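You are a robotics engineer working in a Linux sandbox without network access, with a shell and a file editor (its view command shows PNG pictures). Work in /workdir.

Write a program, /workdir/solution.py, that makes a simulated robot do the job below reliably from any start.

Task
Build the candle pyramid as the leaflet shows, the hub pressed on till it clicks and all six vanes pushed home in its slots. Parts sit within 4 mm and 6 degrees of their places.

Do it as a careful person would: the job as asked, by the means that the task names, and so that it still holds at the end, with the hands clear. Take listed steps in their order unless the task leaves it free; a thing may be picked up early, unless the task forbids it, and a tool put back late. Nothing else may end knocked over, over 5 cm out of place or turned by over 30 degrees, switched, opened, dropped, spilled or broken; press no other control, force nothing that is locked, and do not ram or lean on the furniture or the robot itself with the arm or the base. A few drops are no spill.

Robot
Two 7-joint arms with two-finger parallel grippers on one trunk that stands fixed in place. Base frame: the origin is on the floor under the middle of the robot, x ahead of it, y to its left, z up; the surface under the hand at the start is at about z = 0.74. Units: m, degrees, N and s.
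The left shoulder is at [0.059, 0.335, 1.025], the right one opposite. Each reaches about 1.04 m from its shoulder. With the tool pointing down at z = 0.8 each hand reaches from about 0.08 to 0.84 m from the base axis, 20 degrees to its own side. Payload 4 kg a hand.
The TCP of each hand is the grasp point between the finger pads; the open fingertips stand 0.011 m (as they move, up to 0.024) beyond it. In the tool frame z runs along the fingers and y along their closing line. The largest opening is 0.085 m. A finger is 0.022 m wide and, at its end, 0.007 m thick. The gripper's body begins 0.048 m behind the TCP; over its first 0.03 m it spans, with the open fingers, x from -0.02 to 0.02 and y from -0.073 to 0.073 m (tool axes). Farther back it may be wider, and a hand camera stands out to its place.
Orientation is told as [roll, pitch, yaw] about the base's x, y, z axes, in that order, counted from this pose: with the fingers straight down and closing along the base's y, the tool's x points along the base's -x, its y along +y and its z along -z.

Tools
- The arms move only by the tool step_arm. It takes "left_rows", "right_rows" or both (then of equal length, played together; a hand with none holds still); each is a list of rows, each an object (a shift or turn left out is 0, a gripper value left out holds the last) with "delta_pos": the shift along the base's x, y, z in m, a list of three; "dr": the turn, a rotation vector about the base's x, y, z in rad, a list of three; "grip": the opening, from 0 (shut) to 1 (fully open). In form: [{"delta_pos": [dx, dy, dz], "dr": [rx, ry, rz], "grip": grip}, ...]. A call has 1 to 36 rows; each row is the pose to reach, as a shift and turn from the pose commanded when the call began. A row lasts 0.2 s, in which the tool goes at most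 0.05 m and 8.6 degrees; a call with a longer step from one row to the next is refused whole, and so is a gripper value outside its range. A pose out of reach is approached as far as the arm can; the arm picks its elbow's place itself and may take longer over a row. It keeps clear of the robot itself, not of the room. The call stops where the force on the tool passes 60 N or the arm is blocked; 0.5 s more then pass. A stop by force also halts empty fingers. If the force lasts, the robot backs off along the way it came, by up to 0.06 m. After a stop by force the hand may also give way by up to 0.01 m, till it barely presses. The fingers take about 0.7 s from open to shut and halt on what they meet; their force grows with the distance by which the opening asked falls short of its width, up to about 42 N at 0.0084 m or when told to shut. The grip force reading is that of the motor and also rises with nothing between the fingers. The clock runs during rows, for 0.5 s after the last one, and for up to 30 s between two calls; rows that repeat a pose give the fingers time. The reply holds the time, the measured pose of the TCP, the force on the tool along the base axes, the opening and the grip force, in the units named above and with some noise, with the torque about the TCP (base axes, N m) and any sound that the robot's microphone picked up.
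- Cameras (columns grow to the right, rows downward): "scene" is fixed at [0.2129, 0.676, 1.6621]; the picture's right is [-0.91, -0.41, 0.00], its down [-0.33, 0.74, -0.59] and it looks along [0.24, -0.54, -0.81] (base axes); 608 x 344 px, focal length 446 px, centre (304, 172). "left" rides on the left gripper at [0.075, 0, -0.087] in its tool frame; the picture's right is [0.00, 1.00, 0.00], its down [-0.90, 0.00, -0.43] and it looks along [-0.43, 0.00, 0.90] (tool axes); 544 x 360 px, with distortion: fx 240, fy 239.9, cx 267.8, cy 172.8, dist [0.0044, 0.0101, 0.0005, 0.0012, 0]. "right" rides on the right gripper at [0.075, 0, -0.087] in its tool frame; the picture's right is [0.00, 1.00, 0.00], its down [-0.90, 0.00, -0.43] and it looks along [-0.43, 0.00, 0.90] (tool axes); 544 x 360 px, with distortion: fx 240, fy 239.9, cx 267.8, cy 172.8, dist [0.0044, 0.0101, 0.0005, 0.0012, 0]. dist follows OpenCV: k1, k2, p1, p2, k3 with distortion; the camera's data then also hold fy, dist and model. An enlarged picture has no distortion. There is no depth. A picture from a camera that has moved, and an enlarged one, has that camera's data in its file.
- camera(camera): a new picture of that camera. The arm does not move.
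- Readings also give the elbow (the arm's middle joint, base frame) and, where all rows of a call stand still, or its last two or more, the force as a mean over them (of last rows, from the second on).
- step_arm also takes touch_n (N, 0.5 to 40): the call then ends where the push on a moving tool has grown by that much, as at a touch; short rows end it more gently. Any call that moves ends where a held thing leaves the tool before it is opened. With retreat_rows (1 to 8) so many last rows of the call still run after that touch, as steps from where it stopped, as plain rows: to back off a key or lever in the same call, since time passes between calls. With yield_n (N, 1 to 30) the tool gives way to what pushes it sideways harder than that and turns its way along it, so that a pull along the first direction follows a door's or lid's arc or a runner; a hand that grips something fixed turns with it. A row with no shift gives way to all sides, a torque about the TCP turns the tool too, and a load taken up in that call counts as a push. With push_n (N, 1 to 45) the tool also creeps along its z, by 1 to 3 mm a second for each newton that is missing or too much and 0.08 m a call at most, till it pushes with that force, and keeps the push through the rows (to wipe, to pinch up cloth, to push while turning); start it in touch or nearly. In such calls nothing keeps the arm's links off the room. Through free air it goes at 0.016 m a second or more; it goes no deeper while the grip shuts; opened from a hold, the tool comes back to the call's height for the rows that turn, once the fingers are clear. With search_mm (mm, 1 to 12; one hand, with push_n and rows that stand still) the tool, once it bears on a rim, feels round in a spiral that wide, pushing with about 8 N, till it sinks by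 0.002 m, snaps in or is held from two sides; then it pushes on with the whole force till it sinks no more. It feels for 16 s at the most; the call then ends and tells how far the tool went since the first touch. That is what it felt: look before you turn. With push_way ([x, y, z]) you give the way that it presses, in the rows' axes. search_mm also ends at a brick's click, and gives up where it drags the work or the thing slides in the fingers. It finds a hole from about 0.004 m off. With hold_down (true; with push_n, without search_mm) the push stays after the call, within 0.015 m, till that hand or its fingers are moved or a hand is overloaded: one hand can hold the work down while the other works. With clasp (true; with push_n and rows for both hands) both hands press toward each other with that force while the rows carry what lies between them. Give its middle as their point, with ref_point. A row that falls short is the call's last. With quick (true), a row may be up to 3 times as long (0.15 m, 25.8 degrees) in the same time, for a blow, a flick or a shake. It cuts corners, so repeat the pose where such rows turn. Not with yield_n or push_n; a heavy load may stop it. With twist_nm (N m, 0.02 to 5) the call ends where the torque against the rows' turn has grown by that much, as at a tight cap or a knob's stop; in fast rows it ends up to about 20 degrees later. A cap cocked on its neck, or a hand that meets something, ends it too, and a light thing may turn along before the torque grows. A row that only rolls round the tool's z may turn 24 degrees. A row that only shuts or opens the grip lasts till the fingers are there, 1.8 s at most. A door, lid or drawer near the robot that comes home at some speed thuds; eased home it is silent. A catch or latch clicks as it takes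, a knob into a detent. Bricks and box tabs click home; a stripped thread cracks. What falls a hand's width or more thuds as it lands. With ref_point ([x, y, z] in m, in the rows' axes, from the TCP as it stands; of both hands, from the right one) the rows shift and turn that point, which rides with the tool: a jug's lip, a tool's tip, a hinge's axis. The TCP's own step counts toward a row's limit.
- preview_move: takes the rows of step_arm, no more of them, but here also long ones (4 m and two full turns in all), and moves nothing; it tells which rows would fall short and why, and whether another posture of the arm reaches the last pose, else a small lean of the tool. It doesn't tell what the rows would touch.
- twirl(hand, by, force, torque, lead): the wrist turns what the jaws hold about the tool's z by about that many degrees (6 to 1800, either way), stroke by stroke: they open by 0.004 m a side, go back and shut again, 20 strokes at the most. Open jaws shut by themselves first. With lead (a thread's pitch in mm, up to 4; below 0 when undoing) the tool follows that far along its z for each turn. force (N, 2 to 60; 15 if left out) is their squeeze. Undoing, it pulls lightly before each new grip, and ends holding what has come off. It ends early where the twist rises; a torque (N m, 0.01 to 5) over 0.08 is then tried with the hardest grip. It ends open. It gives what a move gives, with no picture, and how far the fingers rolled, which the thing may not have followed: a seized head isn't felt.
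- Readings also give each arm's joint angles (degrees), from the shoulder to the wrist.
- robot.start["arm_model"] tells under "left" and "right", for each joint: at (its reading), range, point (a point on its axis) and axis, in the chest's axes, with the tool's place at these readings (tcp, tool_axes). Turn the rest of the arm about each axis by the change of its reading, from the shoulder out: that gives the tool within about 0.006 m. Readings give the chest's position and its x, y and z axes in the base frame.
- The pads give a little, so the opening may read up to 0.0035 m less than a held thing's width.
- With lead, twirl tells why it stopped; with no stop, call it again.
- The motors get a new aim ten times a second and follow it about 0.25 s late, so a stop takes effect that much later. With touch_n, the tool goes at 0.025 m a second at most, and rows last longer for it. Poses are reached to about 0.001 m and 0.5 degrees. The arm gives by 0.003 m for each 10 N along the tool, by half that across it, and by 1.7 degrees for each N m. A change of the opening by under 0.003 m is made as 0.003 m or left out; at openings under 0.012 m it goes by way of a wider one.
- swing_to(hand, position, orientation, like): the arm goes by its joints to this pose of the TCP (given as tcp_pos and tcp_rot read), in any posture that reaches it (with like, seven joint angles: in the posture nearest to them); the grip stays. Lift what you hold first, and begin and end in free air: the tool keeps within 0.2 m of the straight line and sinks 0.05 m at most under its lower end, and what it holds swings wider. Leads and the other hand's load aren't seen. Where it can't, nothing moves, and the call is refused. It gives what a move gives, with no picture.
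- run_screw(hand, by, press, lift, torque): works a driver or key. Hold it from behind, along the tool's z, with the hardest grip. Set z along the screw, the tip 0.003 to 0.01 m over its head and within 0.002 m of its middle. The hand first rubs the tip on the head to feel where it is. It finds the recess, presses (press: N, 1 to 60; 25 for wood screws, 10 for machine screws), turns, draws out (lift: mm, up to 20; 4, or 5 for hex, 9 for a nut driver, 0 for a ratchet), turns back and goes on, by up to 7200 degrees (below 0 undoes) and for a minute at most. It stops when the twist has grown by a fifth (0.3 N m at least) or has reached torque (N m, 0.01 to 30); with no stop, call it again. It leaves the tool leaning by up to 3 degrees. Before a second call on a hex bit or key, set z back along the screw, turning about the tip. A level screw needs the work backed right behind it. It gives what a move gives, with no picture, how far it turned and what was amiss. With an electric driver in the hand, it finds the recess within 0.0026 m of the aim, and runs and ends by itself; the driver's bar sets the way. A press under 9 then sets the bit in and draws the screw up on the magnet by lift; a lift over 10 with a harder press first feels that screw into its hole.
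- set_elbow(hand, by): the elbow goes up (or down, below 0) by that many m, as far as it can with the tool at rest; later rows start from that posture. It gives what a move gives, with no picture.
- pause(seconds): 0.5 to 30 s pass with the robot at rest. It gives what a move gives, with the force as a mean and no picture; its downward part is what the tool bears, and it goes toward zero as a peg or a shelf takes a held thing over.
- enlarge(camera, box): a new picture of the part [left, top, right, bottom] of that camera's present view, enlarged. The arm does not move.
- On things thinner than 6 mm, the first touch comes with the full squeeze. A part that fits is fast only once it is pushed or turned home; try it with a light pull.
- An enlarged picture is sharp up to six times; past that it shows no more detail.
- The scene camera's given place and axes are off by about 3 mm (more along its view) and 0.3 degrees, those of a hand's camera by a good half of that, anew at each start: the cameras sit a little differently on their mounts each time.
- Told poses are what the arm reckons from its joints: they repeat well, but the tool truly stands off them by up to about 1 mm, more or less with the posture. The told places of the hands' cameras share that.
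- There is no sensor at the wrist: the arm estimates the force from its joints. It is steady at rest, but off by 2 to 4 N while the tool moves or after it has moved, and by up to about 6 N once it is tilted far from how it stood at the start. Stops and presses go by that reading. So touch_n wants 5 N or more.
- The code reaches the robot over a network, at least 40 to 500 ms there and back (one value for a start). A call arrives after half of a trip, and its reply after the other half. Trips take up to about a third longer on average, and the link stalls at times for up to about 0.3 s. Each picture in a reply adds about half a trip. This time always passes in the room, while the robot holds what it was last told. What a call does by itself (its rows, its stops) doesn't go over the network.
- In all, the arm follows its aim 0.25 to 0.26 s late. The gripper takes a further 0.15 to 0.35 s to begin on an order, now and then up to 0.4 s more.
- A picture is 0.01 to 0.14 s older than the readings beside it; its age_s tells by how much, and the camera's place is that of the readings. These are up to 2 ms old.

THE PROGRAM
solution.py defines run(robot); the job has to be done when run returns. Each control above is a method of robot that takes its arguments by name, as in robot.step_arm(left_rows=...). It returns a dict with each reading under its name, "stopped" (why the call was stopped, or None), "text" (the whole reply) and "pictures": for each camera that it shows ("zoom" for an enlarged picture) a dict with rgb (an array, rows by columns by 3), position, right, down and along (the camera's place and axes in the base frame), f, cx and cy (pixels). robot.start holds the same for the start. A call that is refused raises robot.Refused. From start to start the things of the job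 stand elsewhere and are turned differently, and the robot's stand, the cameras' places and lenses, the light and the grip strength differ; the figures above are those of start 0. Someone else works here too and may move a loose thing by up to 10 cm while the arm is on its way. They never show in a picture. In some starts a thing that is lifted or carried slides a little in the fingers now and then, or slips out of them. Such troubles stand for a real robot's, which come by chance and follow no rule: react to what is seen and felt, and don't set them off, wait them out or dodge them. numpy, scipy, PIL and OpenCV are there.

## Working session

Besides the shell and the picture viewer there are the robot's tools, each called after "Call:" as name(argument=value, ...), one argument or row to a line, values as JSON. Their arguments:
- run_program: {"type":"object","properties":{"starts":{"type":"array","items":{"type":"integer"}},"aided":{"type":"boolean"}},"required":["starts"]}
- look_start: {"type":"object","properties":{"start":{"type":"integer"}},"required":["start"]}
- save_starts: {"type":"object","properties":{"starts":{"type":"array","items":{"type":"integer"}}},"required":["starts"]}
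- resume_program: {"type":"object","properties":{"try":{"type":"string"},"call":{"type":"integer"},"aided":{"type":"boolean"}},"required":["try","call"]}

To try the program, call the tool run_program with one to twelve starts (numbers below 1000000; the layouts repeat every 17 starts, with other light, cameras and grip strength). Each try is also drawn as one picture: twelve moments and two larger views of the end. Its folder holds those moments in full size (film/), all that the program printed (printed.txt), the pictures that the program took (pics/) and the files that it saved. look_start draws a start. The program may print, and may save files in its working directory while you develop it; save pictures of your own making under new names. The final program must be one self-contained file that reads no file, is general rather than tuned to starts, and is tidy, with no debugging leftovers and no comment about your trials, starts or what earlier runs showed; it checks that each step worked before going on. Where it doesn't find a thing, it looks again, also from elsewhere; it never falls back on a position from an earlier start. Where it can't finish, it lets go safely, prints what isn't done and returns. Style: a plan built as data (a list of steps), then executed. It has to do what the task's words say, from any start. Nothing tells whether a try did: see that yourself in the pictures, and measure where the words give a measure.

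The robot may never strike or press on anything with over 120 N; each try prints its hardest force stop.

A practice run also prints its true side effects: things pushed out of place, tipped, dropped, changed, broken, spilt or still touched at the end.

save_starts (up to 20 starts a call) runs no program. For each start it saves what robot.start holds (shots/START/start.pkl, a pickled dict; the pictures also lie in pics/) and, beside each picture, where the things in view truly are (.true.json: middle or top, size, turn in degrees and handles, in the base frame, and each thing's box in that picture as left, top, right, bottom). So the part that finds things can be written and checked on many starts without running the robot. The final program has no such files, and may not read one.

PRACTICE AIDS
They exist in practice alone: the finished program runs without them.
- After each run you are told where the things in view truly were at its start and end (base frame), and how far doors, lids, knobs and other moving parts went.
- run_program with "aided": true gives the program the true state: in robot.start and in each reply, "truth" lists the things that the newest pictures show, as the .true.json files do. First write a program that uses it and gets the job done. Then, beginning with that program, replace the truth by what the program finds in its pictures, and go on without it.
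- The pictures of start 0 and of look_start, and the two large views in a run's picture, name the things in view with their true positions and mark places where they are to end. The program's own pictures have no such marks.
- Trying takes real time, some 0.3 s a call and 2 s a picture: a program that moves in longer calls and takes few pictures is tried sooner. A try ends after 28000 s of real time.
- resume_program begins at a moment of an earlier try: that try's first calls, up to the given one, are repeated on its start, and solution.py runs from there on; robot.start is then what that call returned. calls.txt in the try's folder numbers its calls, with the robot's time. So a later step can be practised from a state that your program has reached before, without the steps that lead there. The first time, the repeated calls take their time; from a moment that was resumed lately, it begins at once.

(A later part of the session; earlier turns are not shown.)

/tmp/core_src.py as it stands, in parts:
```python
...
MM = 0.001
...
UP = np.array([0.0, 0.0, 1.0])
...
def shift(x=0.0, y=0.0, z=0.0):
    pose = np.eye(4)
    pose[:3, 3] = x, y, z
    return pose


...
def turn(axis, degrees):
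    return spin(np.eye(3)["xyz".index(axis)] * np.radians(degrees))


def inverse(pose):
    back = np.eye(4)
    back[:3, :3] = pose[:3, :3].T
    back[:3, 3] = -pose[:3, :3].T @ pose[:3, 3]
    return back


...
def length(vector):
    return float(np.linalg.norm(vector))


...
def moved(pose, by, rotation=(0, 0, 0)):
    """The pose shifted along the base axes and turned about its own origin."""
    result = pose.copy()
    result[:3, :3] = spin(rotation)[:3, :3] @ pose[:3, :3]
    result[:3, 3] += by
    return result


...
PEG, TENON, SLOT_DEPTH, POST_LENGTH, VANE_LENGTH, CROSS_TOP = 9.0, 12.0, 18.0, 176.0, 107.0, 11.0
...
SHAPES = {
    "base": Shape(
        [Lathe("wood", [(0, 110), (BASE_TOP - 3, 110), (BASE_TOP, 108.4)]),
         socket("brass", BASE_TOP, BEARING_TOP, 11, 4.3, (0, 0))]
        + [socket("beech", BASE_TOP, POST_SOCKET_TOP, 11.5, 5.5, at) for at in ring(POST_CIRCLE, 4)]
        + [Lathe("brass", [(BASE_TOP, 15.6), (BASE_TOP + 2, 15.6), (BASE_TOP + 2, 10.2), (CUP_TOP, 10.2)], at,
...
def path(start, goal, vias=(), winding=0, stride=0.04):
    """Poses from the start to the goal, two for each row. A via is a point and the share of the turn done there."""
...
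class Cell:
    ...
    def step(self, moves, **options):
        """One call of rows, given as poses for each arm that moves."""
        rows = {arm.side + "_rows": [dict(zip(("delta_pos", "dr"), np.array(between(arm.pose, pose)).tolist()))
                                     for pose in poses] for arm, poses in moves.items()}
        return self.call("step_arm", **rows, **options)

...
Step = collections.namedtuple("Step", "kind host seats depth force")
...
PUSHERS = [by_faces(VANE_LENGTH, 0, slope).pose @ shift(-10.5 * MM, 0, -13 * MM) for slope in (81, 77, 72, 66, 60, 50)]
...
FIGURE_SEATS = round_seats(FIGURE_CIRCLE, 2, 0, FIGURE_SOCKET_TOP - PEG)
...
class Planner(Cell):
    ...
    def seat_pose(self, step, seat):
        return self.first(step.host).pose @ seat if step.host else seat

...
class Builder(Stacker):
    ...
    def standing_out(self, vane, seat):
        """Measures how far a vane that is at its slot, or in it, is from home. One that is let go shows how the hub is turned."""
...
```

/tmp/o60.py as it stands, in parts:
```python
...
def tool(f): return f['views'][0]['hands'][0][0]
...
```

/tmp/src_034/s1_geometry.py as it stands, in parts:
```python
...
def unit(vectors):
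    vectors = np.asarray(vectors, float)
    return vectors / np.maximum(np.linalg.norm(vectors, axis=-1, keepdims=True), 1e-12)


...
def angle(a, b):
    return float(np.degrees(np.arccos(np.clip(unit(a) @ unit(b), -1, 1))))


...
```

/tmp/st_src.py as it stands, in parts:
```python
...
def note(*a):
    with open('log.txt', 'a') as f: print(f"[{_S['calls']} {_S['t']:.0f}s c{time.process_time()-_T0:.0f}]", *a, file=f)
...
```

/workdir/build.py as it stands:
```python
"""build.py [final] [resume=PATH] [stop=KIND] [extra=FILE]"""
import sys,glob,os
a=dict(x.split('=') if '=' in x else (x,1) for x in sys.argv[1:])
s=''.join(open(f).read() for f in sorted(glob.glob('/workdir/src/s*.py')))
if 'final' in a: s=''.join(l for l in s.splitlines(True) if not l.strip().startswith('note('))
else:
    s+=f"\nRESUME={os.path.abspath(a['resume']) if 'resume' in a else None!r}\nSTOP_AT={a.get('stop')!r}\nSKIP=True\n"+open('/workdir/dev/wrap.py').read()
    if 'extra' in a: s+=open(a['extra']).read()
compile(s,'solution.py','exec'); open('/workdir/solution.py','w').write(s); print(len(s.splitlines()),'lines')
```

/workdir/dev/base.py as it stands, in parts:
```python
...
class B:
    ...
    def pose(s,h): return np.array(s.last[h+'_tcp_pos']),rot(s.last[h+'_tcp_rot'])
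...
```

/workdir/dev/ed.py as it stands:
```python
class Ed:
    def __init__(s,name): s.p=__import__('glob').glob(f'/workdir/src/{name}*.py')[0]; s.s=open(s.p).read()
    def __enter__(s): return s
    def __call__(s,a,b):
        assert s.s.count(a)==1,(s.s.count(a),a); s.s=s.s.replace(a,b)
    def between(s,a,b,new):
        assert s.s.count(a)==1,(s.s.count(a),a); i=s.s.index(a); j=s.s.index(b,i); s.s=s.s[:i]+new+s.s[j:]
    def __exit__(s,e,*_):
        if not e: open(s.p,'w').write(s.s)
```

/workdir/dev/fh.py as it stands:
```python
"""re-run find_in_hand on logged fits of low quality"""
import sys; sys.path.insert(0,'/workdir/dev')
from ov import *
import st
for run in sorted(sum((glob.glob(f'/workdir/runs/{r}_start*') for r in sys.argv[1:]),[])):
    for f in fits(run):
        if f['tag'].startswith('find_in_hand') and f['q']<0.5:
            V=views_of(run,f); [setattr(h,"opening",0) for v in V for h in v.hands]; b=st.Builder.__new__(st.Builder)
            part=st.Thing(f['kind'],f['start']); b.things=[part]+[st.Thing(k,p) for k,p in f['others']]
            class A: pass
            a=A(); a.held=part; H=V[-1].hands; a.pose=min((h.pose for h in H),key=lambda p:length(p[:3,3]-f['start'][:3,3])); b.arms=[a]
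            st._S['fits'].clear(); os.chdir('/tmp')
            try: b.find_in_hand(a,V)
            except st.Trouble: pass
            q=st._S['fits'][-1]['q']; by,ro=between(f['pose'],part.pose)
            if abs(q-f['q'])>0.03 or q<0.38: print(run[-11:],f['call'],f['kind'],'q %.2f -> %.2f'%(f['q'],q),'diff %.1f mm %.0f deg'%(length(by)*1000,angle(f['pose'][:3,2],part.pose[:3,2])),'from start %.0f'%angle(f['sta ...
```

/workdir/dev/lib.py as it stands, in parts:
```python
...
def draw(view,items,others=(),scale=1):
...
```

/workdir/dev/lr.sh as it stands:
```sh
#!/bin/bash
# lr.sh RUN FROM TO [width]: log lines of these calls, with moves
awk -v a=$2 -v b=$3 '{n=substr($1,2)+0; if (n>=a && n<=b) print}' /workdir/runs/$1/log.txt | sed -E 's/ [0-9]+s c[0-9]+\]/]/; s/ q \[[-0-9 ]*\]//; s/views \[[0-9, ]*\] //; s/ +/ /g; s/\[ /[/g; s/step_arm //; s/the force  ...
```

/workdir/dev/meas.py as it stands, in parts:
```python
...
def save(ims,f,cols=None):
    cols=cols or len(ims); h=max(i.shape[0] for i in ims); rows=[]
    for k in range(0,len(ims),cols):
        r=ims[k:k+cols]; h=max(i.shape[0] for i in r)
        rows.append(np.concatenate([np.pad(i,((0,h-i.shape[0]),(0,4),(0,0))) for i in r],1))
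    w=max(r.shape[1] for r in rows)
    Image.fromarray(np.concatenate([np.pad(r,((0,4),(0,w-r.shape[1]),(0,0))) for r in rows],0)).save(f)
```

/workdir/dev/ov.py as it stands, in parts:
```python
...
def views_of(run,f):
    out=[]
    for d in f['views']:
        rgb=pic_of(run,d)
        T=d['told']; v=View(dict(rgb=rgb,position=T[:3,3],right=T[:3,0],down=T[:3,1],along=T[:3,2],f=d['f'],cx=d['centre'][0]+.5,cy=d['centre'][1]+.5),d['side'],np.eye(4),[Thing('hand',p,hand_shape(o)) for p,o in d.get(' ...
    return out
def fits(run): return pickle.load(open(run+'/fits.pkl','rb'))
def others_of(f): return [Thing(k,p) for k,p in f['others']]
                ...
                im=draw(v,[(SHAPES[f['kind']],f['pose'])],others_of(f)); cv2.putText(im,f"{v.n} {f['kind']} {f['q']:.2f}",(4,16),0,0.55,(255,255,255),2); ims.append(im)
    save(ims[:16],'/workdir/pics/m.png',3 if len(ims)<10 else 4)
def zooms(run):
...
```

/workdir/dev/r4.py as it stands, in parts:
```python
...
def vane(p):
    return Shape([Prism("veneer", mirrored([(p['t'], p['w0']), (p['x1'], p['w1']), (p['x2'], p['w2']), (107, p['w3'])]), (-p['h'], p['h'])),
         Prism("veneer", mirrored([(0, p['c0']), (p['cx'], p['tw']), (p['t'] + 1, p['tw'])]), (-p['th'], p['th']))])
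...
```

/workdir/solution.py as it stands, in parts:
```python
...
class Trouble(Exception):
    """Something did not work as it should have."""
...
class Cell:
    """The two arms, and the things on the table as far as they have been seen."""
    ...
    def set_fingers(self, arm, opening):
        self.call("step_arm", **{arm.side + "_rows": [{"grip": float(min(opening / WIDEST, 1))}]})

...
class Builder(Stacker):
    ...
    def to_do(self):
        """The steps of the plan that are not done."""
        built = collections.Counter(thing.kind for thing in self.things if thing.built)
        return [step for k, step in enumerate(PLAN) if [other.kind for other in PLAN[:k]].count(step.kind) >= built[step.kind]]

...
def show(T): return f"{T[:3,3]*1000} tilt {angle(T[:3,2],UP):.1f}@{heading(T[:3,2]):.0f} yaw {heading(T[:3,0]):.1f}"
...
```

```bash
cd /workdir/dev && python3 - <<'E'
from ed import Ed
with Ed('s8') as r:
    r('''        shifts = np.r_[np.outer((0, -9, -18), UP), np.outer((-4, 4), part.pose[:3, 2])] * MM
        slips = [moved(pads @ turn("y", swing) @ inverse(pads) @ part.pose, by)
                 for swing, by in itertools.product(sorted(range(-45, 46, 9), key=abs), shifts)]
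''','''        slips = [moved(part.pose, pads[:3, 1] * aside * MM) for aside in (-1.5, 1.5, -3, 3)]
        slips += [moved(pads @ turn("y", swing) @ inverse(pads) @ part.pose, -UP * slip * MM)
                  for swing, slip in itertools.product(sorted(range(-45, 46, 9), key=abs), (0, 9, 18))]
''')
    r("(-0.006 if step.force else 0.0005)","(-0.006 if step.pushes else 0.0005)")
    r('''        for force in (20, 28, 36, 45, 45) if step.kind == "hub" else [step.force] * (step.force > 0):
            if "snap" not in self.heard:
                self.step({arm: [moved(place, UP * (arm.pose - place)[2, 3])] * 8}, push_n=force, push_way=[0, 0, -1])
                note("pushed", step.kind, force, (arm.pose[:3, 3] - tool[:3, 3]) / MM, self.heard)
''','''        for force in step.pushes:
            self.step({arm: [moved(place, UP * (arm.pose - place)[2, 3])] * 8}, push_n=force, push_way=[0, 0, -1])
            note("pushed", step.kind, force, (arm.pose[:3, 3] - tool[:3, 3]) / MM, self.heard)
            if "snap" in self.heard if step.kind == "hub" else (arm.pose - tool)[2, 3] < 0.001:
                break
''')
    r("                if not step.force:\n","                if not step.pushes:\n")
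    r("if step.force or length(","if step.pushes or length(")
    r('''        for attempt, force in enumerate(step.force + np.array([0, 8, 8, 8])):
            route = self.route(arm, *vane.pose @ shift(0.008) @ np.roll(PUSHERS, -attempt, axis=0))
''','''        for attempt, force in enumerate(step.pushes):
            route = self.route(arm, *vane.pose @ shift(0.008) @ [*np.roll(PUSHERS[:3], -attempt, axis=0), *PUSHERS[3:]])
''')
    r('''            left = self.standing_out(vane, seat)
            if push > 0.8 * force and left < (0.0015 if attempt else 0.0008):
                break
        vane.pose = self.seat_pose(step, seat)
        if left < 0.002:
''','''            before, left = left, self.standing_out(vane, seat)
            if push > 22 and (left < 0.0005 or (attempt and before - 0.0004 < left < HOME)):
                break
        vane.pose = self.seat_pose(step, seat)
        if left < HOME:
''')
    r("# How far to the side of","# A vane that firm pushes move no farther counts as home if it is measured this near to it.\nHOME = 1.4 * MM\n# How far to the side of")
    r('Step(part.kind, None, [], 0.01, 0)','Step(part.kind, None, [], 0.01)')
with Ed('s7') as r:
    r('"kind host seats depth force")','"kind host seats depth pushes", defaults=[()])')
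    r("and the push that sends it home.","and the pushes that send it home.")
    r("DISC_LOW * MM, 10)","DISC_LOW * MM, (10,))")
    r('Step("tree", "turntable", FIGURE_SEATS, PEG * MM, 0)','Step("tree", "turntable", FIGURE_SEATS, PEG * MM)')
    r('Step("skep", "turntable", FIGURE_SEATS, PEG * MM, 0)','Step("skep", "turntable", FIGURE_SEATS, PEG * MM)')
    r("TENON * MM, 15)]","TENON * MM, (15, 24))]")
    r("48 * MM, 15)","48 * MM, (15, 24))")
    r("16 * MM, 10)]","16 * MM, (10, 18))]")
    r("18 * MM, 45)","18 * MM, (20, 28, 36, 45, 45))")
    r("SLOT_DEPTH * MM, 33)]","SLOT_DEPTH * MM,\n               (33, 41, 41, 44, 41, 45, 45, 45))]")
E
timeout 500 python3 fh.py 031 034
```

```text
031_start42 641 vane q 0.30 -> 0.38 diff 62.7 mm 2 deg from start 0
031_start42 666 vane q 0.28 -> 0.39 diff 37.8 mm 3 deg from start 1
031_start42 691 vane q 0.28 -> 0.39 diff 50.8 mm 3 deg from start 1
031_start42 716 vane q 0.29 -> 0.38 diff 57.7 mm 2 deg from start 0
031_start48 124 skep q 0.34 -> 0.39 diff 1.0 mm 1 deg from start 1
034_start56 581 vane q 0.34 -> 0.43 diff 12.0 mm 18 deg from start 18
034_start56 584 vane q 0.43 -> 0.49 diff 6.9 mm 19 deg from start 19
034_start56 588 vane q 0.45 -> 0.53 diff 4.4 mm 2 deg from start 2
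034_start57 211 post q 0.35 -> 0.45 diff 0.5 mm 0 deg from start 0
034_start59 143 skep q 0.34 -> 0.60 diff 8.8 mm 34 deg from start 3
034_start59 149 skep q 0.30 -> 0.30 diff 10.4 mm 33 deg from start 0
034_start59 161 skep q 0.31 -> 0.31 diff 2.2 mm 1 deg from start 33
```

```bash
cd /workdir && dev/lr.sh 034_start56 574 600 150 | grep -v "press" | cut -c1-150; cat > /tmp/o59.py <<'E'
import sys; sys.path.insert(0,'/workdir/dev')
from ov import *
run='/workdir/runs/034_start56'; ims=[]
for f in fits(run):
    if f['call'] in (581,584) and f['kind']=='vane':
        for v in views_of(run,f):
            im=draw(v,[(SHAPES['vane'],f['pose'])],others_of(f)); cv2.putText(im,f"{v.n} {f['q']:.2f}",(4,16),0,0.55,(255,255,255),2); ims.append(im)
save(ims,'/workdir/pics/m.png',2)
E
python3 /tmp/o59.py
```

```text
[574] . left 1 0.0 [0.4022 -0.0258 0.9961] [-0.3 0.1 -13.0] F [-0.4 -0.7 -2.2] w 0.018 
[575] . left 4 [0.4024 -0.0262 0.996] [-0.3 -0.3 -13.0] F [1.0 1.5 9.9] w 0.018 
[576] . left 4 [0.4027 -0.0268 0.9959] [-0.4 -0.6 -13.0] F [-0.4 0.9 14.3] w 0.018 
[577] fit hub q 0.85 n 379 moved [1.12 -2.04 -0.1 ] [0.49 0.42 0.67] -> [402.89 -26.21 947.77] tilt 0.2@-47 yaw 77.8
[578] . right 21 [0.3999 -0.177 0.9881] [-49.0 19.2 -122.6] F [-1.4 -0.8 1.3] w 0.0029 
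[579] . right 2 [0.387 -0.161 0.9728] [-48.5 19.4 -122.8] F [-0.4 -1.4 1.5] w 0.0029 
[581] fit hub q 0.82 n 280 moved [-0.16 -0.35 -0.06] [0.2 0.15 0.38] -> [402.66 -26.48 947.71] tilt 0.5@-49 yaw 78.2
[581] find_in_hand[34] vane q 0.34 n 199 moved [-1.27 1.59 -1.2 ] [-0.32 0.18 0.56] -> [390.35 -74.12 958.22] tilt 44.9@168 yaw -101.7
[582] . right 3 [0.3923 -0.1464 0.9736] [-49.6 19.8 -123.6] F [-1.5 -2.5 0.8] w 0.0029 
[584] fit hub q 0.81 n 312 moved [-0.11 -0.05 -0.03] [0.04 0.02 0.12] -> [402.54 -26.52 947.68] tilt 0.5@-50 yaw 78.3
[584] find_in_hand[34] vane q 0.43 n 250 moved [-2.02 1.61 -2.21] [-1.77 -0.36 1.84] -> [392.44 -57.39 956.58] tilt 44.8@168 yaw -100.2
[585] . right 3 [0.3941 -0.1484 0.9745] [-50.4 21.1 -125.1] F [-0.7 -1.7 0.6] w 0.0029 
[586] . right 2 [0.3933 -0.1489 0.9745] [-50.4 21.1 -125.1] F [-1.7 -1.3 1.3] w 0.0029 
[588] fit hub q 0.81 n 317 moved [0. 0.03 0.02] [-0.02 0.01 -0.13] -> [402.54 -26.5 947.7 ] tilt 0.5@-48 yaw 78.2
[588] find_in_hand[34] vane q 0.45 n 226 moved [-3.51 1.31 -10.06] [3.62 1.2 -1.09] -> [392.9 -58.51 952.82] tilt 42.8@171 yaw -102.6
[589] . right 3 [0.394 -0.1505 0.9759] [-51.6 23.1 -128.2] F [-1.5 -1.4 1.5] w 0.0029 
[590] . right 2 [0.3949 -0.1509 0.9761] [-51.2 22.4 -127.4] F [-1.7 -0.9 1.2] w 0.0029 
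[591] . right 2 [0.3946 -0.1508 0.9761] [-51.5 23.1 -128.1] F [-1.4 -1.1 1.3] w 0.0029 
[593] fit hub q 0.81 n 323 moved [-0.05 0.13 -0.03] [-0.04 -0.01 -0.12] -> [402.5 -26.38 947.67] tilt 0.5@-46 yaw 78.1
[593] find_in_hand[1] vane q 0.72 n 211 moved [-2.91 1.61 -2.78] [3.66 -0.01 -3.89] -> [396.71 -58.84 961. ] tilt 43.9@168 yaw -106.0
[593] TRY 0.28183255683373853 [19.89 1.51 0.17]
[594] . left 2 [0.4027 -0.0268 0.9955] [-0.4 -0.6 -13.0] F [-0.6 -0.1 14.6] w 0.018 
[594] . right 2 [0.4002 -0.1487 0.9813] [-49.0 19.8 -123.1] F [-0.9 -0.6 0.2] w 0.0029 
[595] . left 2 [0.4027 -0.0268 0.9955] [-0.4 -0.6 -13.0] F [-0.7 -0.2 14.6] w 0.018 
[595] . right 2 [0.4005 -0.146 0.9814] [-49.0 19.9 -123.1] F [-0.5 -2.4 2.1] w 0.0029 
[596] . left 2 [0.4028 -0.0258 0.9954] [-0.3 -0.5 -13.0] F [-1.3 1.9 16.8] w 0.018 
[596] . right 2 [0.4013 -0.1442 0.9819] [-49.2 19.4 -123.1] F [-0.8 -5.9 2.3] w 0.0029 
[597] . left 2 [0.4035 -0.0253 0.9953] [-0.2 -0.5 -12.9] F [-0.9 3.7 17.6] w 0.018 
[597] . right 2 [0.4019 -0.1427 0.9816] [-49.1 19.6 -123.0] F [-0.9 -8.5 3.7] w 0.0029 
[598] . left 2 [0.4035 -0.0255 0.9949] [0.2 -0.7 -13.1] F [-0.4 9.9 14.5] w 0.018 
[598] . right 2 [0.4019 -0.1423 0.981] [-49.4 19.7 -123.1] F [-2.2 -14.0 4.1] w 0.0029 
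[599] . left 5 [0.403 -0.027 0.9945] [0.3 -0.7 -13.2] F [0.2 0.4 13.3] w 0.018 
[599] . right 5 [0.401 -0.1434 0.9812] [-49.4 19.7 -123.1] F [-0.5 -1.6 1.3] w 0.0029 
[599] eased [0.9 -0.5 0. ] [0.2 0.4 13.3] [0.3 -0.2 -1.4]
```

View /workdir/pics/m.png

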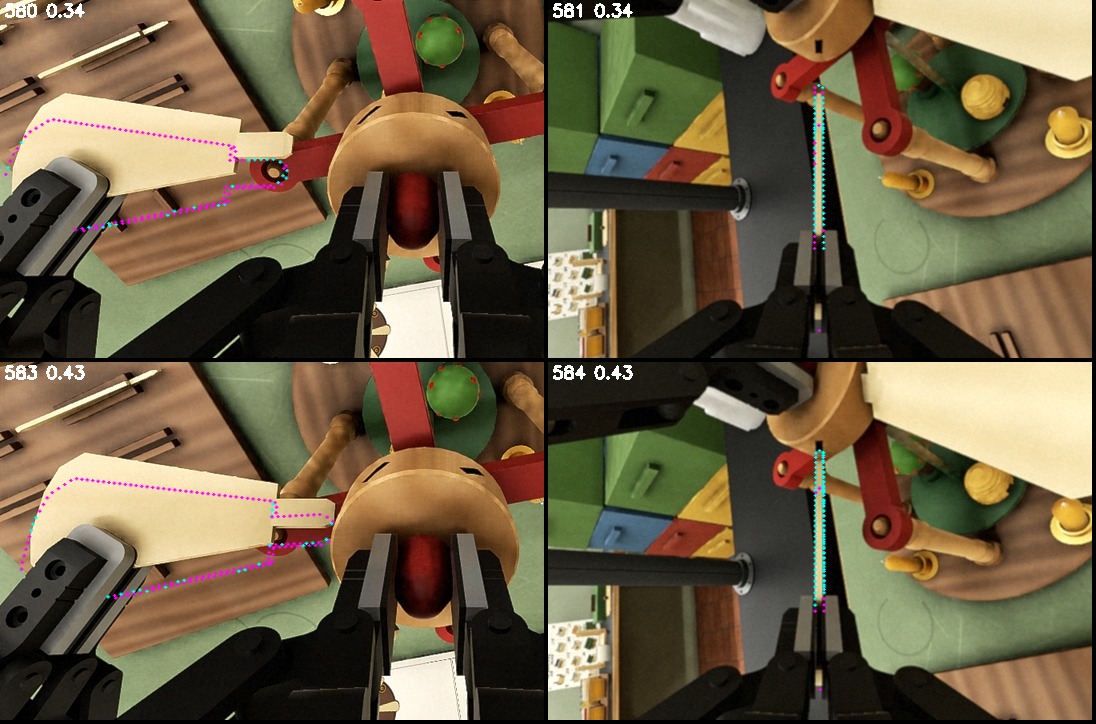

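```bash
cd /workdir/dev && python3 - <<'E'
from ed import Ed
with Ed('s8') as r:
    r('''        slips += [moved(pads @ turn("y", swing) @ inverse(pads) @ part.pose, -UP * slip * MM)
                  for swing, slip in itertools.product(sorted(range(-45, 46, 9), key=abs), (0, 9, 18))]
''','''        down = unit(pads[:3, 1] * pads[2, 1] - UP)
        slides = [0 * down] + [way * far * MM for way in [pads[:3, 2]] + [down] * (angle(down, pads[:3, 2]) > 20) for far in (8, 17)]
        slips += [moved(pads @ turn("y", swing) @ inverse(pads) @ part.pose, by)
                  for swing, by in itertools.product(sorted(range(-45, 46, 9), key=abs), slides)]
''')
E
grep -n "def angle" -A4 ../src/s1_geometry.py; timeout 570 python3 fh.py 030 031 034
```

```text
69:def angle(a, b):
70-    return float(np.degrees(np.arccos(np.clip(unit(a) @ unit(b), -1, 1))))
71-
72-
73-def heading(vector):
030_start41 153 post q 0.47 -> 0.61 diff 0.5 mm 0 deg from start 0
030_start41 173 post q 0.39 -> 0.59 diff 21.2 mm 8 deg from start 1
030_start41 193 post q 0.44 -> 0.58 diff 2.1 mm 1 deg from start 1
030_start42 158 post q 0.33 -> 0.48 diff 17.9 mm 7 deg from start 0
030_start42 165 post q 0.30 -> 0.47 diff 86.6 mm 38 deg from start 0
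030_start42 172 post q 0.30 -> 0.41 diff 0.4 mm 1 deg from start 0
030_start42 219 post q 0.48 -> 0.55 diff 0.8 mm 0 deg from start 1
030_start42 239 post q 0.47 -> 0.59 diff 19.2 mm 4 deg from start 1
030_start42 245 post q 0.34 -> 0.42 diff 0.7 mm 0 deg from start 2
030_start42 281 post q 0.34 -> 0.49 diff 0.2 mm 1 deg from start 0
030_start42 290 post q 0.30 -> 0.30 diff 18.5 mm 9 deg from start 0
030_start42 297 post q 0.45 -> 0.50 diff 0.0 mm 0 deg from start 1
030_start42 307 post q 0.30 -> 0.31 diff 25.5 mm 12 deg from start 1
030_start43 137 post q 0.37 -> 0.57 diff 18.7 mm 8 deg from start 1
030_start47 771 vane q 0.35 -> 0.38 diff 37.8 mm 1 deg from start 1
030_start47 792 vane q 0.33 -> 0.37 diff 64.8 mm 1 deg from start 1
030_start48 116 skep q 0.21 -> 0.44 diff 9.6 mm 19 deg from start 2
030_start48 253 post q 0.42 -> 0.48 diff 0.3 mm 0 deg from start 0
030_start48 312 post q 0.40 -> 0.50 diff 0.4 mm 0 deg from start 0
030_start48 332 post q 0.46 -> 0.52 diff 1.4 mm 0 deg from start 1
031_start42 641 vane q 0.30 -> 0.39 diff 62.7 mm 2 deg from start 0
031_start42 666 vane q 0.28 -> 0.38 diff 38.0 mm 3 deg from start 1
031_start42 691 vane q 0.28 -> 0.39 diff 50.9 mm 3 deg from start 1
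031_start42 716 vane q 0.29 -> 0.38 diff 57.7 mm 2 deg from start 0
031_start48 124 skep q 0.34 -> 0.39 diff 1.0 mm 1 deg from start 1
034_start56 581 vane q 0.34 -> 0.45 diff 13.7 mm 19 deg from start 19
034_start56 584 vane q 0.43 -> 0.54 diff 6.5 mm 17 deg from start 16
034_start56 588 vane q 0.45 -> 0.50 diff 4.6 mm 14 deg from start 16
034_start57 211 post q 0.35 -> 0.45 diff 0.5 mm 0 deg from start 0
034_start59 143 skep q 0.34 -> 0.60 diff 8.8 mm 34 deg from start 3
034_start59 149 skep q 0.30 -> 0.36 diff 3.8 mm 4 deg from start 37
034_start59 161 skep q 0.31 -> 0.38 diff 2.0 mm 4 deg from start 37
```

```bash
cd /workdir/dev && sed -i "s/; b.arms=\[a\]/; b.arms=[a]; a.pose=min(f['views'][-1]['hands'],key=lambda h:h[1])[0] if f['kind']=='vane' else a.pose/" fh.py && timeout 570 python3 fh.py 030 031 034 | grep vane
```

```text
030_start47 771 vane q 0.35 -> 0.47 diff 25.0 mm 1 deg from start 1
030_start47 792 vane q 0.33 -> 0.74 diff 78.7 mm 1 deg from start 1
031_start42 641 vane q 0.30 -> 0.40 diff 65.5 mm 3 deg from start 0
031_start42 666 vane q 0.28 -> 0.33 diff 50.8 mm 3 deg from start 1
031_start42 691 vane q 0.28 -> 0.34 diff 63.4 mm 2 deg from start 1
031_start42 716 vane q 0.29 -> 0.35 diff 59.7 mm 3 deg from start 0
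034_start56 581 vane q 0.34 -> 0.68 diff 11.4 mm 0 deg from start 0
034_start56 584 vane q 0.43 -> 0.71 diff 5.7 mm 1 deg from start 0
034_start56 588 vane q 0.45 -> 0.66 diff 5.0 mm 2 deg from start 1
```

```bash
cd /workdir && cat > dev/drop.py <<'E'

# ---- dev hook: lets a carried part fall, once per chosen stage
_play = Cell.play; _dropped = set(); _drng = None; DROPS = set()
def _dropping_play(self, arm, route):
    global _drng
    if _drng is None and self.surveyed:
        _drng = np.random.default_rng(int(abs(self.first('base').pose[0, 3]) * 1e6))
        DROPS.update([int(_drng.choice([19, 18, 17, 12, 7])), int(_drng.choice([16, 15, 14, 13, 11, 10, 9, 8])), int(_drng.choice([6, 5, 4, 3, 2, 1]))])
    key = arm.held and len(self.to_do())
    if key in DROPS and key not in _dropped:
        _dropped.add(key); n = int(len(route.rows) * _drng.uniform(0, 0.7))
        for first in range(0, n, 21): self.step({arm: route.rows[first:min(n, first + 21)]})
        note('DROP', arm.side, arm.held.kind, show(arm.held.pose)); self.set_fingers(arm, arm.opening + 0.02)
        raise Trouble('dropped by the hook')
    return _play(self, arm, route)
Cell.play = _dropping_play
E
cd dev && timeout 400 python3 fake.py 82 s83; cd .. && python3 build.py extra=dev/drop.py
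```

```text
82 ok sim 1787s cpu 32s grasps 20
s83 ok sim 1698s cpu 78s grasps 19
2491 lines
```

Call:
run_program(
  starts=[60,61,62,63,64,65,66,67],
)

```text
start 60: the program ran to its end; ended at 1846 s after 1141 calls; force stops 0; side effects: none; picture: runs/035_start60/film.png
truly, at the start (base frame, m): pyramid base middle [0.493, 0.056, 0.758], turned -89.0 degrees; pyramid turntable middle [0.666, 0.446, 0.844], turned -128.0 degrees; skep figure middle [0.399, 0.529, 0.753], turned 174.0 degrees; apple tree figure middle [0.313, 0.034, 0.773], turned 179.0 degrees; turned post middle [0.472, 0.46, 0.844], turned -91.0 degrees; beeswax candle middle [0.387, 0.461, 0.79], turned -91.0 degrees; turned post middle [0.471, 0.396, 0.844], turned -91.0 degrees; beeswax candle middle [0.386, 0.397, 0.79], turned -91.0 degrees; turned post middle [0.47, 0.332, 0.844], turned -91.0 degrees; beeswax candle middle [0.385, 0.333, 0.79], turned -91.0 degrees; turned post middle [0.47, 0.268, 0.844], turned -91.0 degrees; beeswax candle middle [0.385, 0.269, 0.79], turned -91.0 degrees; pyramid cross middle [0.539, -0.278, 0.77], turned -95.0 degrees; pyramid vane middle [0.451, -0.167, 0.771], turned -95.0 degrees; pyramid vane middle [0.44, -0.292, 0.771], turned -95.0 degrees; pyramid vane middle [0.405, -0.163, 0.771], turned -95.0 degrees
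truly, at the end (base frame, m): pyramid base middle [0.496, 0.047, 0.758], turned -93.0 degrees; pyramid turntable middle [0.496, 0.047, 0.862], turned -92.0 degrees; skep figure middle [0.494, 0.017, 0.805], turned 93.0 degrees; apple tree figure middle [0.497, 0.077, 0.815], turned -168.0 degrees; turned post middle [0.564, 0.043, 0.845], turned -108.0 degrees; beeswax candle middle [0.562, 0.106, 0.793], turned -48.0 degrees; turned post middle [0.5, 0.115, 0.845], turned -123.0 degrees; beeswax candle middle [0.437, 0.112, 0.793], turned 12.0 degrees; turned post middle [0.428, 0.05, 0.845], turned -63.0 degrees; beeswax candle middle [0.43, -0.013, 0.793], turned 102.0 degrees; turned post middle [0.493, -0.021, 0.845], turned -108.0 degrees; beeswax candle middle [0.556, -0.02, 0.793], turned -68.0 degrees; pyramid cross middle [0.497, 0.046, 0.926], turned -93.0 degrees; pyramid vane middle [0.5, 0.113, 0.961], turned 86.0 degrees; pyramid vane middle [0.44, 0.083, 0.961], turned 146.0 degrees; pyramid vane middle [0.492, -0.02, 0.961], turned -94.0 degrees

start 61: the program ran to its end; ended at 1074 s after 540 calls; force stops 0; side effects: advent candle3 on the floor; picture: runs/035_start61/film.png
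truly, at the start (base frame, m): pyramid base middle [0.427, -0.039, 0.758], turned -90.0 degrees; pyramid turntable middle [0.604, 0.412, 0.838], turned 118.0 degrees; skep figure middle [0.591, 0.093, 0.753], turned -163.0 degrees; apple tree figure middle [0.532, 0.229, 0.767], turned 13.0 degrees; turned post middle [0.432, 0.385, 0.844], turned -110.0 degrees; beeswax candle middle [0.352, 0.414, 0.79], turned -110.0 degrees; turned post middle [0.41, 0.325, 0.844], turned -110.0 degrees; beeswax candle middle [0.33, 0.353, 0.79], turned -110.0 degrees; turned post middle [0.388, 0.264, 0.844], turned -110.0 degrees; beeswax candle middle [0.308, 0.293, 0.79], turned -110.0 degrees; turned post middle [0.367, 0.204, 0.844], turned -110.0 degrees; beeswax candle middle [0.287, 0.233, 0.79], turned -110.0 degrees; pyramid cross middle [0.544, -0.398, 0.77], turned -94.0 degrees; pyramid vane middle [0.453, -0.29, 0.771], turned -94.0 degrees; pyramid vane middle [0.445, -0.415, 0.771], turned -94.0 degrees; pyramid vane middle [0.406, -0.287, 0.771], turned -94.0 degrees
truly, at the end (base frame, m): pyramid base middle [0.427, -0.039, 0.758], turned -90.0 degrees; pyramid turntable middle [0.427, -0.039, 0.862], turned -91.0 degrees; skep figure middle [0.426, -0.07, 0.805], turned -162.0 degrees; apple tree figure middle [0.428, -0.01, 0.815], turned -32.0 degrees; turned post middle [0.427, 0.029, 0.845], turned -150.0 degrees; beeswax candle middle [0.49, 0.024, 0.793], turned -61.0 degrees; turned post middle [0.427, -0.107, 0.845], turned -90.0 degrees; beeswax candle middle [0.49, -0.101, 0.793], turned -97.0 degrees; turned post middle [0.359, -0.039, 0.845], turned -91.0 degrees; beeswax candle middle [0.306, 0.295, 0.79], turned -110.0 degrees; turned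 post middle [0.495, -0.039, 0.845], turned -137.0 degrees; pyramid cross middle [0.427, -0.038, 0.925], turned -90.0 degrees; pyramid vane middle [0.453, -0.29, 0.771], turned -94.0 degrees; pyramid vane middle [0.445, -0.415, 0.771], turned -94.0 degrees; pyramid vane middle [0.406, -0.287, 0.771], turned -94.0 degrees; pyramid vane middle [0.398, -0.412, 0.771], turned -94.0 degrees
Given up: no candle is to be seen.
Not done: 2 x candle, 1 x hub, 6 x vane

start 62: the program ran to its end; ended at 1945 s after 927 calls; force stops 0; side effects: none; picture: runs/035_start62/film.png
truly, at the start (base frame, m): pyramid base middle [0.538, -0.015, 0.758], turned -97.0 degrees; pyramid turntable middle [0.656, 0.431, 0.859], turned -107.0 degrees; skep figure middle [0.302, 0.394, 0.753], turned -119.0 degrees; apple tree figure middle [0.576, 0.105, 0.752], turned -92.0 degrees; turned post middle [0.493, 0.421, 0.844], turned -98.0 degrees; beeswax candle middle [0.409, 0.433, 0.79], turned -98.0 degrees; turned post middle [0.484, 0.357, 0.844], turned -98.0 degrees; beeswax candle middle [0.4, 0.37, 0.79], turned -98.0 degrees; turned post middle [0.474, 0.294, 0.844], turned -98.0 degrees; beeswax candle middle [0.39, 0.306, 0.79], turned -98.0 degrees; turned post middle [0.465, 0.231, 0.844], turned -98.0 degrees; beeswax candle middle [0.381, 0.243, 0.79], turned -98.0 degrees; pyramid cross middle [0.5, -0.335, 0.77], turned -91.0 degrees; pyramid vane middle [0.405, -0.231, 0.771], turned -91.0 degrees; pyramid vane middle [0.402, -0.356, 0.771], turned -91.0 degrees; pyramid vane middle [0.358, -0.23, 0.771], turned -91.0 degrees
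truly, at the end (base frame, m): pyramid base middle [0.538, -0.016, 0.758], turned -97.0 degrees; pyramid turntable middle [0.538, -0.016, 0.862], turned 84.0 degrees; skep figure middle [0.535, -0.045, 0.805], turned 166.0 degrees; apple tree figure middle [0.541, 0.015, 0.815], turned -60.0 degrees; turned post middle [0.605, -0.024, 0.845], turned -157.0 degrees; beeswax candle middle [0.608, 0.039, 0.793], turned -51.0 degrees; turned post middle [0.546, 0.052, 0.845], turned -36.0 degrees; beeswax candle middle [0.483, 0.054, 0.793], turned 23.0 degrees; turned post middle [0.471, -0.008, 0.845], turned -52.0 degrees; beeswax candle middle [0.469, -0.071, 0.793], turned 98.0 degrees; turned post middle [0.53, -0.083, 0.845], turned -56.0 degrees; beeswax candle middle [0.594, -0.085, 0.793], turned -111.0 degrees; pyramid cross middle [0.538, -0.016, 0.925], turned -97.0 degrees; pyramid vane middle [0.408, -0.087, 0.751], turned -175.0 degrees; pyramid vane middle [0.485, 0.024, 0.961], turned 143.0 degrees; pyramid vane middle [0.358, -0.23, 0.771], turned -91.0 degrees
Given up: no vane is to be seen.
Not done: 5 x vane

start 63: the program ran to its end; ended at 583 s after 227 calls; force stops 0; side effects: none; picture: runs/035_start63/film.png
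truly, at the start (base frame, m): pyramid base middle [0.52, 0.037, 0.758], turned -97.0 degrees; pyramid turntable middle [0.612, 0.336, 0.859], turned 18.0 degrees; skep figure middle [0.322, 0.498, 0.762], turned -177.0 degrees; apple tree figure middle [0.437, 0.471, 0.773], turned -127.0 degrees; turned post middle [0.46, 0.419, 0.844], turned -86.0 degrees; beeswax candle middle [0.375, 0.413, 0.79], turned -86.0 degrees; turned post middle [0.465, 0.355, 0.844], turned -86.0 degrees; beeswax candle middle [0.38, 0.349, 0.79], turned -86.0 degrees; turned post middle [0.47, 0.292, 0.844], turned -86.0 degrees; beeswax candle middle [0.385, 0.285, 0.79], turned -86.0 degrees; turned post middle [0.475, 0.228, 0.844], turned -86.0 degrees; beeswax candle middle [0.39, 0.221, 0.79], turned -86.0 degrees; pyramid cross middle [0.515, -0.34, 0.77], turned -110.0 degrees; pyramid vane middle [0.458, -0.211, 0.771], turned -110.0 degrees; pyramid vane middle [0.415, -0.328, 0.771], turned -110.0 degrees; pyramid vane middle [0.413, -0.195, 0.771], turned -110.0 degrees
truly, at the end (base frame, m): pyramid base middle [0.52, 0.037, 0.758], turned -97.0 degrees; pyramid turntable middle [0.521, 0.037, 0.862], turned 82.0 degrees; skep figure middle [0.404, 0.359, 0.768], turned 7.0 degrees; apple tree figure middle [0.525, 0.066, 0.815], turned -149.0 degrees; turned post middle [0.46, 0.419, 0.844], turned -86.0 degrees; beeswax candle middle [0.375, 0.413, 0.79], turned -86.0 degrees; turned post middle [0.465, 0.355, 0.844], turned -86.0 degrees; beeswax candle middle [0.38, 0.349, 0.79], turned -86.0 degrees; turned post middle [0.47, 0.292, 0.844], turned -86.0 degrees; beeswax candle middle [0.385, 0.285, 0.79], turned -86.0 degrees; turned post middle [0.475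, 0.228, 0.844], turned -86.0 degrees; beeswax candle middle [0.39, 0.221, 0.79], turned -86.0 degrees; pyramid cross middle [0.515, -0.34, 0.77], turned -110.0 degrees; pyramid vane middle [0.458, -0.211, 0.771], turned -110.0 degrees; pyramid vane middle [0.415, -0.328, 0.771], turned -110.0 degrees; pyramid vane middle [0.413, -0.195, 0.771], turned -110.0 degrees
Given up: no grasp of the skep is free.
Not done: 1 x skep, 4 x post, 1 x cross, 4 x candle, 1 x hub, 6 x vane

start 64: the program ran to its end; ended at 1857 s after 992 calls; force stops 0; side effects: none; picture: runs/035_start64/film.png
truly, at the start (base frame, m): pyramid base middle [0.417, -0.049, 0.758], turned 8.0 degrees; pyramid turntable middle [0.505, 0.381, 0.844], turned 126.0 degrees; skep figure middle [0.45, 0.228, 0.777], turned -35.0 degrees; apple tree figure middle [0.364, 0.4, 0.773], turned 89.0 degrees; turned post middle [0.405, 0.336, 0.844], turned -90.0 degrees; beeswax candle middle [0.32, 0.336, 0.79], turned -90.0 degrees; turned post middle [0.405, 0.272, 0.844], turned -90.0 degrees; beeswax candle middle [0.32, 0.272, 0.79], turned -90.0 degrees; turned post middle [0.405, 0.208, 0.844], turned -90.0 degrees; beeswax candle middle [0.32, 0.208, 0.79], turned -90.0 degrees; turned post middle [0.405, 0.144, 0.844], turned -90.0 degrees; beeswax candle middle [0.32, 0.144, 0.79], turned -90.0 degrees; pyramid cross middle [0.462, -0.437, 0.77], turned -112.0 degrees; pyramid vane middle [0.41, -0.306, 0.771], turned -112.0 degrees; pyramid vane middle [0.363, -0.422, 0.771], turned -112.0 degrees; pyramid vane middle [0.366, -0.289, 0.771], turned -112.0 degrees
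truly, at the end (base frame, m): pyramid base middle [0.418, -0.049, 0.758], turned 8.0 degrees; pyramid turntable middle [0.418, -0.049, 0.862], turned -173.0 degrees; skep figure middle [0.388, -0.052, 0.805], turned -136.0 degrees; apple tree figure middle [0.448, -0.046, 0.815], turned 18.0 degrees; turned post middle [0.351, -0.059, 0.845], turned 124.0 degrees; beeswax candle middle [0.347, 0.004, 0.793], turned 68.0 degrees; turned post middle [0.408, 0.018, 0.845], turned -52.0 degrees; beeswax candle middle [0.364, -0.12, 0.793], turned 143.0 degrees; turned post middle [0.427, -0.117, 0.845], turned -141.0 degrees; beeswax candle middle [0.471, 0.021, 0.793], turned -7.0 degrees; turned post middle [0.485, -0.04, 0.845], turned -36.0 degrees; beeswax candle middle [0.489, -0.102, 0.793], turned -37.0 degrees; pyramid cross middle [0.418, -0.049, 0.925], turned 8.0 degrees; pyramid vane middle [0.377, 0.003, 0.961], turned 128.0 degrees; pyramid vane middle [0.352, -0.059, 0.961], turned -172.0 degrees; pyramid vane middle [0.484, -0.04, 0.961], turned 8.0 degrees

start 65: the program ran to its end; ended at 457 s after 256 calls; force stops 0; side effects: none; picture: runs/035_start65/film.png
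truly, at the start (base frame, m): pyramid base middle [0.52, -0.029, 0.758], turned 4.0 degrees; pyramid turntable middle [0.592, 0.404, 0.844], turned 26.0 degrees; skep figure middle [0.514, 0.275, 0.778], turned -92.0 degrees; apple tree figure middle [0.248, 0.232, 0.773], turned -14.0 degrees; turned post middle [0.414, 0.405, 0.844], turned -92.0 degrees; beeswax candle middle [0.33, 0.408, 0.79], turned -92.0 degrees; turned post middle [0.412, 0.341, 0.844], turned -92.0 degrees; beeswax candle middle [0.327, 0.344, 0.79], turned -92.0 degrees; turned post middle [0.409, 0.277, 0.844], turned -92.0 degrees; beeswax candle middle [0.325, 0.28, 0.79], turned -92.0 degrees; turned post middle [0.407, 0.213, 0.844], turned -92.0 degrees; beeswax candle middle [0.322, 0.216, 0.79], turned -92.0 degrees; pyramid cross middle [0.488, -0.358, 0.77], turned -87.0 degrees; pyramid vane middle [0.384, -0.262, 0.771], turned -87.0 degrees; pyramid vane middle [0.391, -0.387, 0.771], turned -87.0 degrees; pyramid vane middle [0.337, -0.265, 0.771], turned -87.0 degrees
truly, at the end (base frame, m): pyramid base middle [0.52, -0.029, 0.758], turned 4.0 degrees; pyramid turntable middle [0.59, 0.404, 0.844], turned 26.0 degrees; skep figure middle [0.514, 0.275, 0.778], turned -92.0 degrees; apple tree figure middle [0.248, 0.232, 0.773], turned -14.0 degrees; turned post middle [0.414, 0.405, 0.844], turned -92.0 degrees; beeswax candle middle [0.33, 0.408, 0.79], turned -92.0 degrees; turned post middle [0.412, 0.341, 0.844], turned -92.0 degrees; beeswax candle middle [0.327, 0.344, 0.79], turned -92.0 degrees; turned post middle [0.409, 0.277, 0.844], turned -92.0 degrees; beeswax candle middle [0.325, 0.28, 0.79], turned -92.0 degrees; turned post middle [0.407, 0.213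, 0.844], turned -92.0 degrees; beeswax candle middle [0.322, 0.216, 0.79], turned -92.0 degrees; pyramid cross middle [0.488, -0.358, 0.77], turned -87.0 degrees; pyramid vane middle [0.384, -0.262, 0.771], turned -87.0 degrees; pyramid vane middle [0.391, -0.387, 0.771], turned -87.0 degrees; pyramid vane middle [0.337, -0.265, 0.771], turned -87.0 degrees
Given up: dropped by the hook.
Not done: 1 x turntable, 1 x tree, 1 x skep, 4 x post, 1 x cross, 4 x candle, 1 x hub, 6 x vane

start 66: the program ran to its end; ended at 1545 s after 835 calls; force stops 0; side effects: none; picture: runs/035_start66/film.png
truly, at the start (base frame, m): pyramid base middle [0.544, 0.03, 0.758], turned -87.0 degrees; pyramid turntable middle [0.683, 0.423, 0.844], turned -91.0 degrees; skep figure middle [0.357, 0.044, 0.762], turned -148.0 degrees; apple tree figure middle [0.36, 0.105, 0.773], turned -12.0 degrees; turned post middle [0.495, 0.45, 0.844], turned -103.0 degrees; beeswax candle middle [0.413, 0.469, 0.79], turned -103.0 degrees; turned post middle [0.481, 0.388, 0.844], turned -103.0 degrees; beeswax candle middle [0.398, 0.407, 0.79], turned -103.0 degrees; turned post middle [0.466, 0.325, 0.844], turned -103.0 degrees; beeswax candle middle [0.383, 0.345, 0.79], turned -103.0 degrees; turned post middle [0.451, 0.263, 0.844], turned -103.0 degrees; beeswax candle middle [0.369, 0.283, 0.79], turned -103.0 degrees; pyramid cross middle [0.559, -0.301, 0.77], turned -81.0 degrees; pyramid vane middle [0.446, -0.216, 0.771], turned -81.0 degrees; pyramid vane middle [0.466, -0.339, 0.771], turned -81.0 degrees; pyramid vane middle [0.4, -0.223, 0.771], turned -81.0 degrees
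truly, at the end (base frame, m): pyramid base middle [0.545, 0.03, 0.758], turned -87.0 degrees; pyramid turntable middle [0.545, 0.03, 0.862], turned 26.0 degrees; skep figure middle [0.572, 0.044, 0.805], turned -60.0 degrees; apple tree figure middle [0.518, 0.017, 0.815], turned 162.0 degrees; turned post middle [0.613, 0.034, 0.845], turned -135.0 degrees; beeswax candle middle [0.605, 0.097, 0.793], turned -56.0 degrees; turned post middle [0.549, -0.037, 0.845], turned -147.0 degrees; beeswax candle middle [0.486, -0.036, 0.793], turned 108.0 degrees; turned post middle [0.541, 0.099, 0.845], turned -75.0 degrees; beeswax candle middle [0.479, 0.089, 0.793], turned 18.0 degrees; turned post middle [0.477, 0.026, 0.845], turned -57.0 degrees; beeswax candle middle [0.612, -0.028, 0.793], turned -102.0 degrees; pyramid cross middle [0.546, 0.03, 0.925], turned -87.0 degrees; pyramid vane middle [0.541, -0.036, 0.961], turned -94.0 degrees; pyramid vane middle [0.6, -0.007, 0.96], turned -34.0 degrees; pyramid vane middle [0.4, -0.223, 0.771], turned -81.0 degrees
Given up: the vane is not in the fingers.
Not done: 4 x vane

start 67: the program ran to its end; ended at 516 s after 226 calls; force stops 0; side effects: none; picture: runs/035_start67/film.png
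truly, at the start (base frame, m): pyramid base middle [0.561, 0.065, 0.758], turned 4.0 degrees; pyramid turntable middle [0.559, 0.443, 0.861], turned -84.0 degrees; skep figure middle [0.646, 0.406, 0.762], turned 60.0 degrees; apple tree figure middle [0.498, 0.526, 0.773], turned 54.0 degrees; turned post middle [0.451, 0.464, 0.844], turned -84.0 degrees; beeswax candle middle [0.367, 0.456, 0.79], turned -84.0 degrees; turned post middle [0.458, 0.4, 0.844], turned -84.0 degrees; beeswax candle middle [0.373, 0.392, 0.79], turned -84.0 degrees; turned post middle [0.464, 0.337, 0.844], turned -84.0 degrees; beeswax candle middle [0.379, 0.328, 0.79], turned -84.0 degrees; turned post middle [0.47, 0.273, 0.844], turned -84.0 degrees; beeswax candle middle [0.386, 0.265, 0.79], turned -84.0 degrees; pyramid cross middle [0.536, -0.312, 0.77], turned -103.0 degrees; pyramid vane middle [0.463, -0.19, 0.771], turned -103.0 degrees; pyramid vane middle [0.435, -0.312, 0.771], turned -103.0 degrees; pyramid vane middle [0.418, -0.18, 0.771], turned -103.0 degrees
truly, at the end (base frame, m): pyramid base middle [0.561, 0.065, 0.758], turned 4.0 degrees; pyramid turntable middle [0.561, 0.065, 0.862], turned -70.0 degrees; skep figure middle [0.476, 0.009, 0.769], turned 113.0 degrees; apple tree figure middle [0.551, 0.093, 0.815], turned 13.0 degrees; turned post middle [0.451, 0.464, 0.844], turned -84.0 degrees; beeswax candle middle [0.367, 0.456, 0.79], turned -84.0 degrees; turned post middle [0.458, 0.4, 0.844], turned -84.0 degrees; beeswax candle middle [0.373, 0.392, 0.79], turned -84.0 degrees; turned post middle [0.464, 0.337, 0.844], turned -84.0 degrees; beeswax candle middle [0.379, 0.328, 0.79], turned -84.0 degrees; turned post middle [0.47, 0.273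, 0.844], turned -84.0 degrees; beeswax candle middle [0.386, 0.265, 0.79], turned -84.0 degrees; pyramid cross middle [0.536, -0.312, 0.77], turned -103.0 degrees; pyramid vane middle [0.463, -0.19, 0.771], turned -103.0 degrees; pyramid vane middle [0.435, -0.312, 0.771], turned -103.0 degrees; pyramid vane middle [0.418, -0.18, 0.771], turned -103.0 degrees
Given up: no grasp of the skep is free.
Not done: 1 x skep, 4 x post, 1 x cross, 4 x candle, 1 x hub, 6 x vane
```

```bash
cd /workdir; for s in 60 61 62 63 64 65 66 67; do echo "== $s"; grep -E "DROP|TROUBLE" runs/035_start$s/log.txt | grep -v "dropped by the hook" | sed -E 's/ [0-9]+s c[0-9]+\]/]/; s/ \| in (\w+).*/ (\1)/; s/ +/ /g' | cut -c1-90 | awk '{k=$0; sub(/^\[[0-9]+\] /,"",k); if(k==p){n++}else{if(n>0)print "   x" n+1; print; n=0}; p=k} END{if(n>0)print "   x" n+1}' | head -16; done
```

```text
== 60
[55] TROUBLE the turntable is not seen in the fingers (find_in_hand)
   x2
[76] TROUBLE the base is not where it was (sight)
[303] DROP right candle [384.26 268.78 791.31] tilt 1.0@82 yaw -90.7
[398] DROP right hub [ 572.82 -150.05 897. ] tilt 0.2@14 yaw -154.6
[837] DROP right vane [427.97 -63.79 851.67] tilt 83.3@155 yaw -114.7
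[885] TROUBLE the vane is not in the fingers (check_hold)
== 61
[51] DROP left turntable [595.31 316.05 845.26] tilt 33.8@47 yaw -65.4
[302] DROP right candle [395.52 81.87 983.09] tilt 1.1@138 yaw -87.0
[357] TROUBLE the candle is not where it was (grasp)
[383] TROUBLE the candle is not where it seemed to be (inspect)
[404] TROUBLE no candle is to be seen (locate)
   x8
== 62
[20] TROUBLE no hub is to be seen (locate)
[103] DROP left tree [ 580.99 54.18 1045.11] tilt 98.2@124 yaw 16.7
[201] TROUBLE the skep has to be grasped anew (hand_over)
[296] DROP left post [474.1 5.6 885.1] tilt 0.0@0 yaw -133.3
[321] TROUBLE no post is to be seen (locate)
[349] TROUBLE the post is not where it seemed to be (inspect)
[373] TROUBLE no post is to be seen (locate)
   x2
[696] DROP right vane [465.9 -88.09 899.63] tilt 70.2@140 yaw -131.0
[733] TROUBLE the vane is not where it seemed to be (inspect)
   x8
[927] TROUBLE no vane is to be seen (locate)
== 63
[114] DROP left skep [420.98 229.18 990.37] tilt 31.8@145 yaw 26.2
[144] TROUBLE no grasp of the skep is free (fetch)
   x9
== 64
[52] DROP left turntable [505.15 382.5 980.4 ] tilt 0.1@-100 yaw -54.6
[233] DROP left post [361.54 20.7 789.6 ] tilt 0.1@-51 yaw -96.0
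[281] TROUBLE no grasp of the cross is free (fetch)
[781] DROP right vane [ 316.36 -372.9 968.1 ] tilt 89.9@158 yaw -112.4
== 65
[20] TROUBLE no tree is to be seen (locate)
   x9
[251] DROP left turntable [591.01 403.44 824.7 ] tilt 0.4@130 yaw -153.8
== 66
[169] DROP left post [503.31 255.74 841.2 ] tilt 0.1@92 yaw -117.9
[246] DROP right cross [ 557.57 -300.84 927.6 ] tilt 0.5@166 yaw -80.6
[590] DROP right vane [ 427.16 -267.41 980.31] tilt 88.4@179 yaw -91.3
[624] TROUBLE the vane is not where it seemed to be (inspect)
[655] TROUBLE the vane is not in the fingers (check_hold)
[682] TROUBLE the vane is not where it seemed to be (inspect)
   x3
[752] TROUBLE no vane is to be seen (locate)
[778] TROUBLE the vane is not where it seemed to be (inspect)
   x2
[832] TROUBLE the vane is not in the fingers (check_hold)
== 67
[109] TROUBLE the left hand did not get through: None (play)
   x2
[140] TROUBLE no grasp of the skep is free (fetch)
   x9
```

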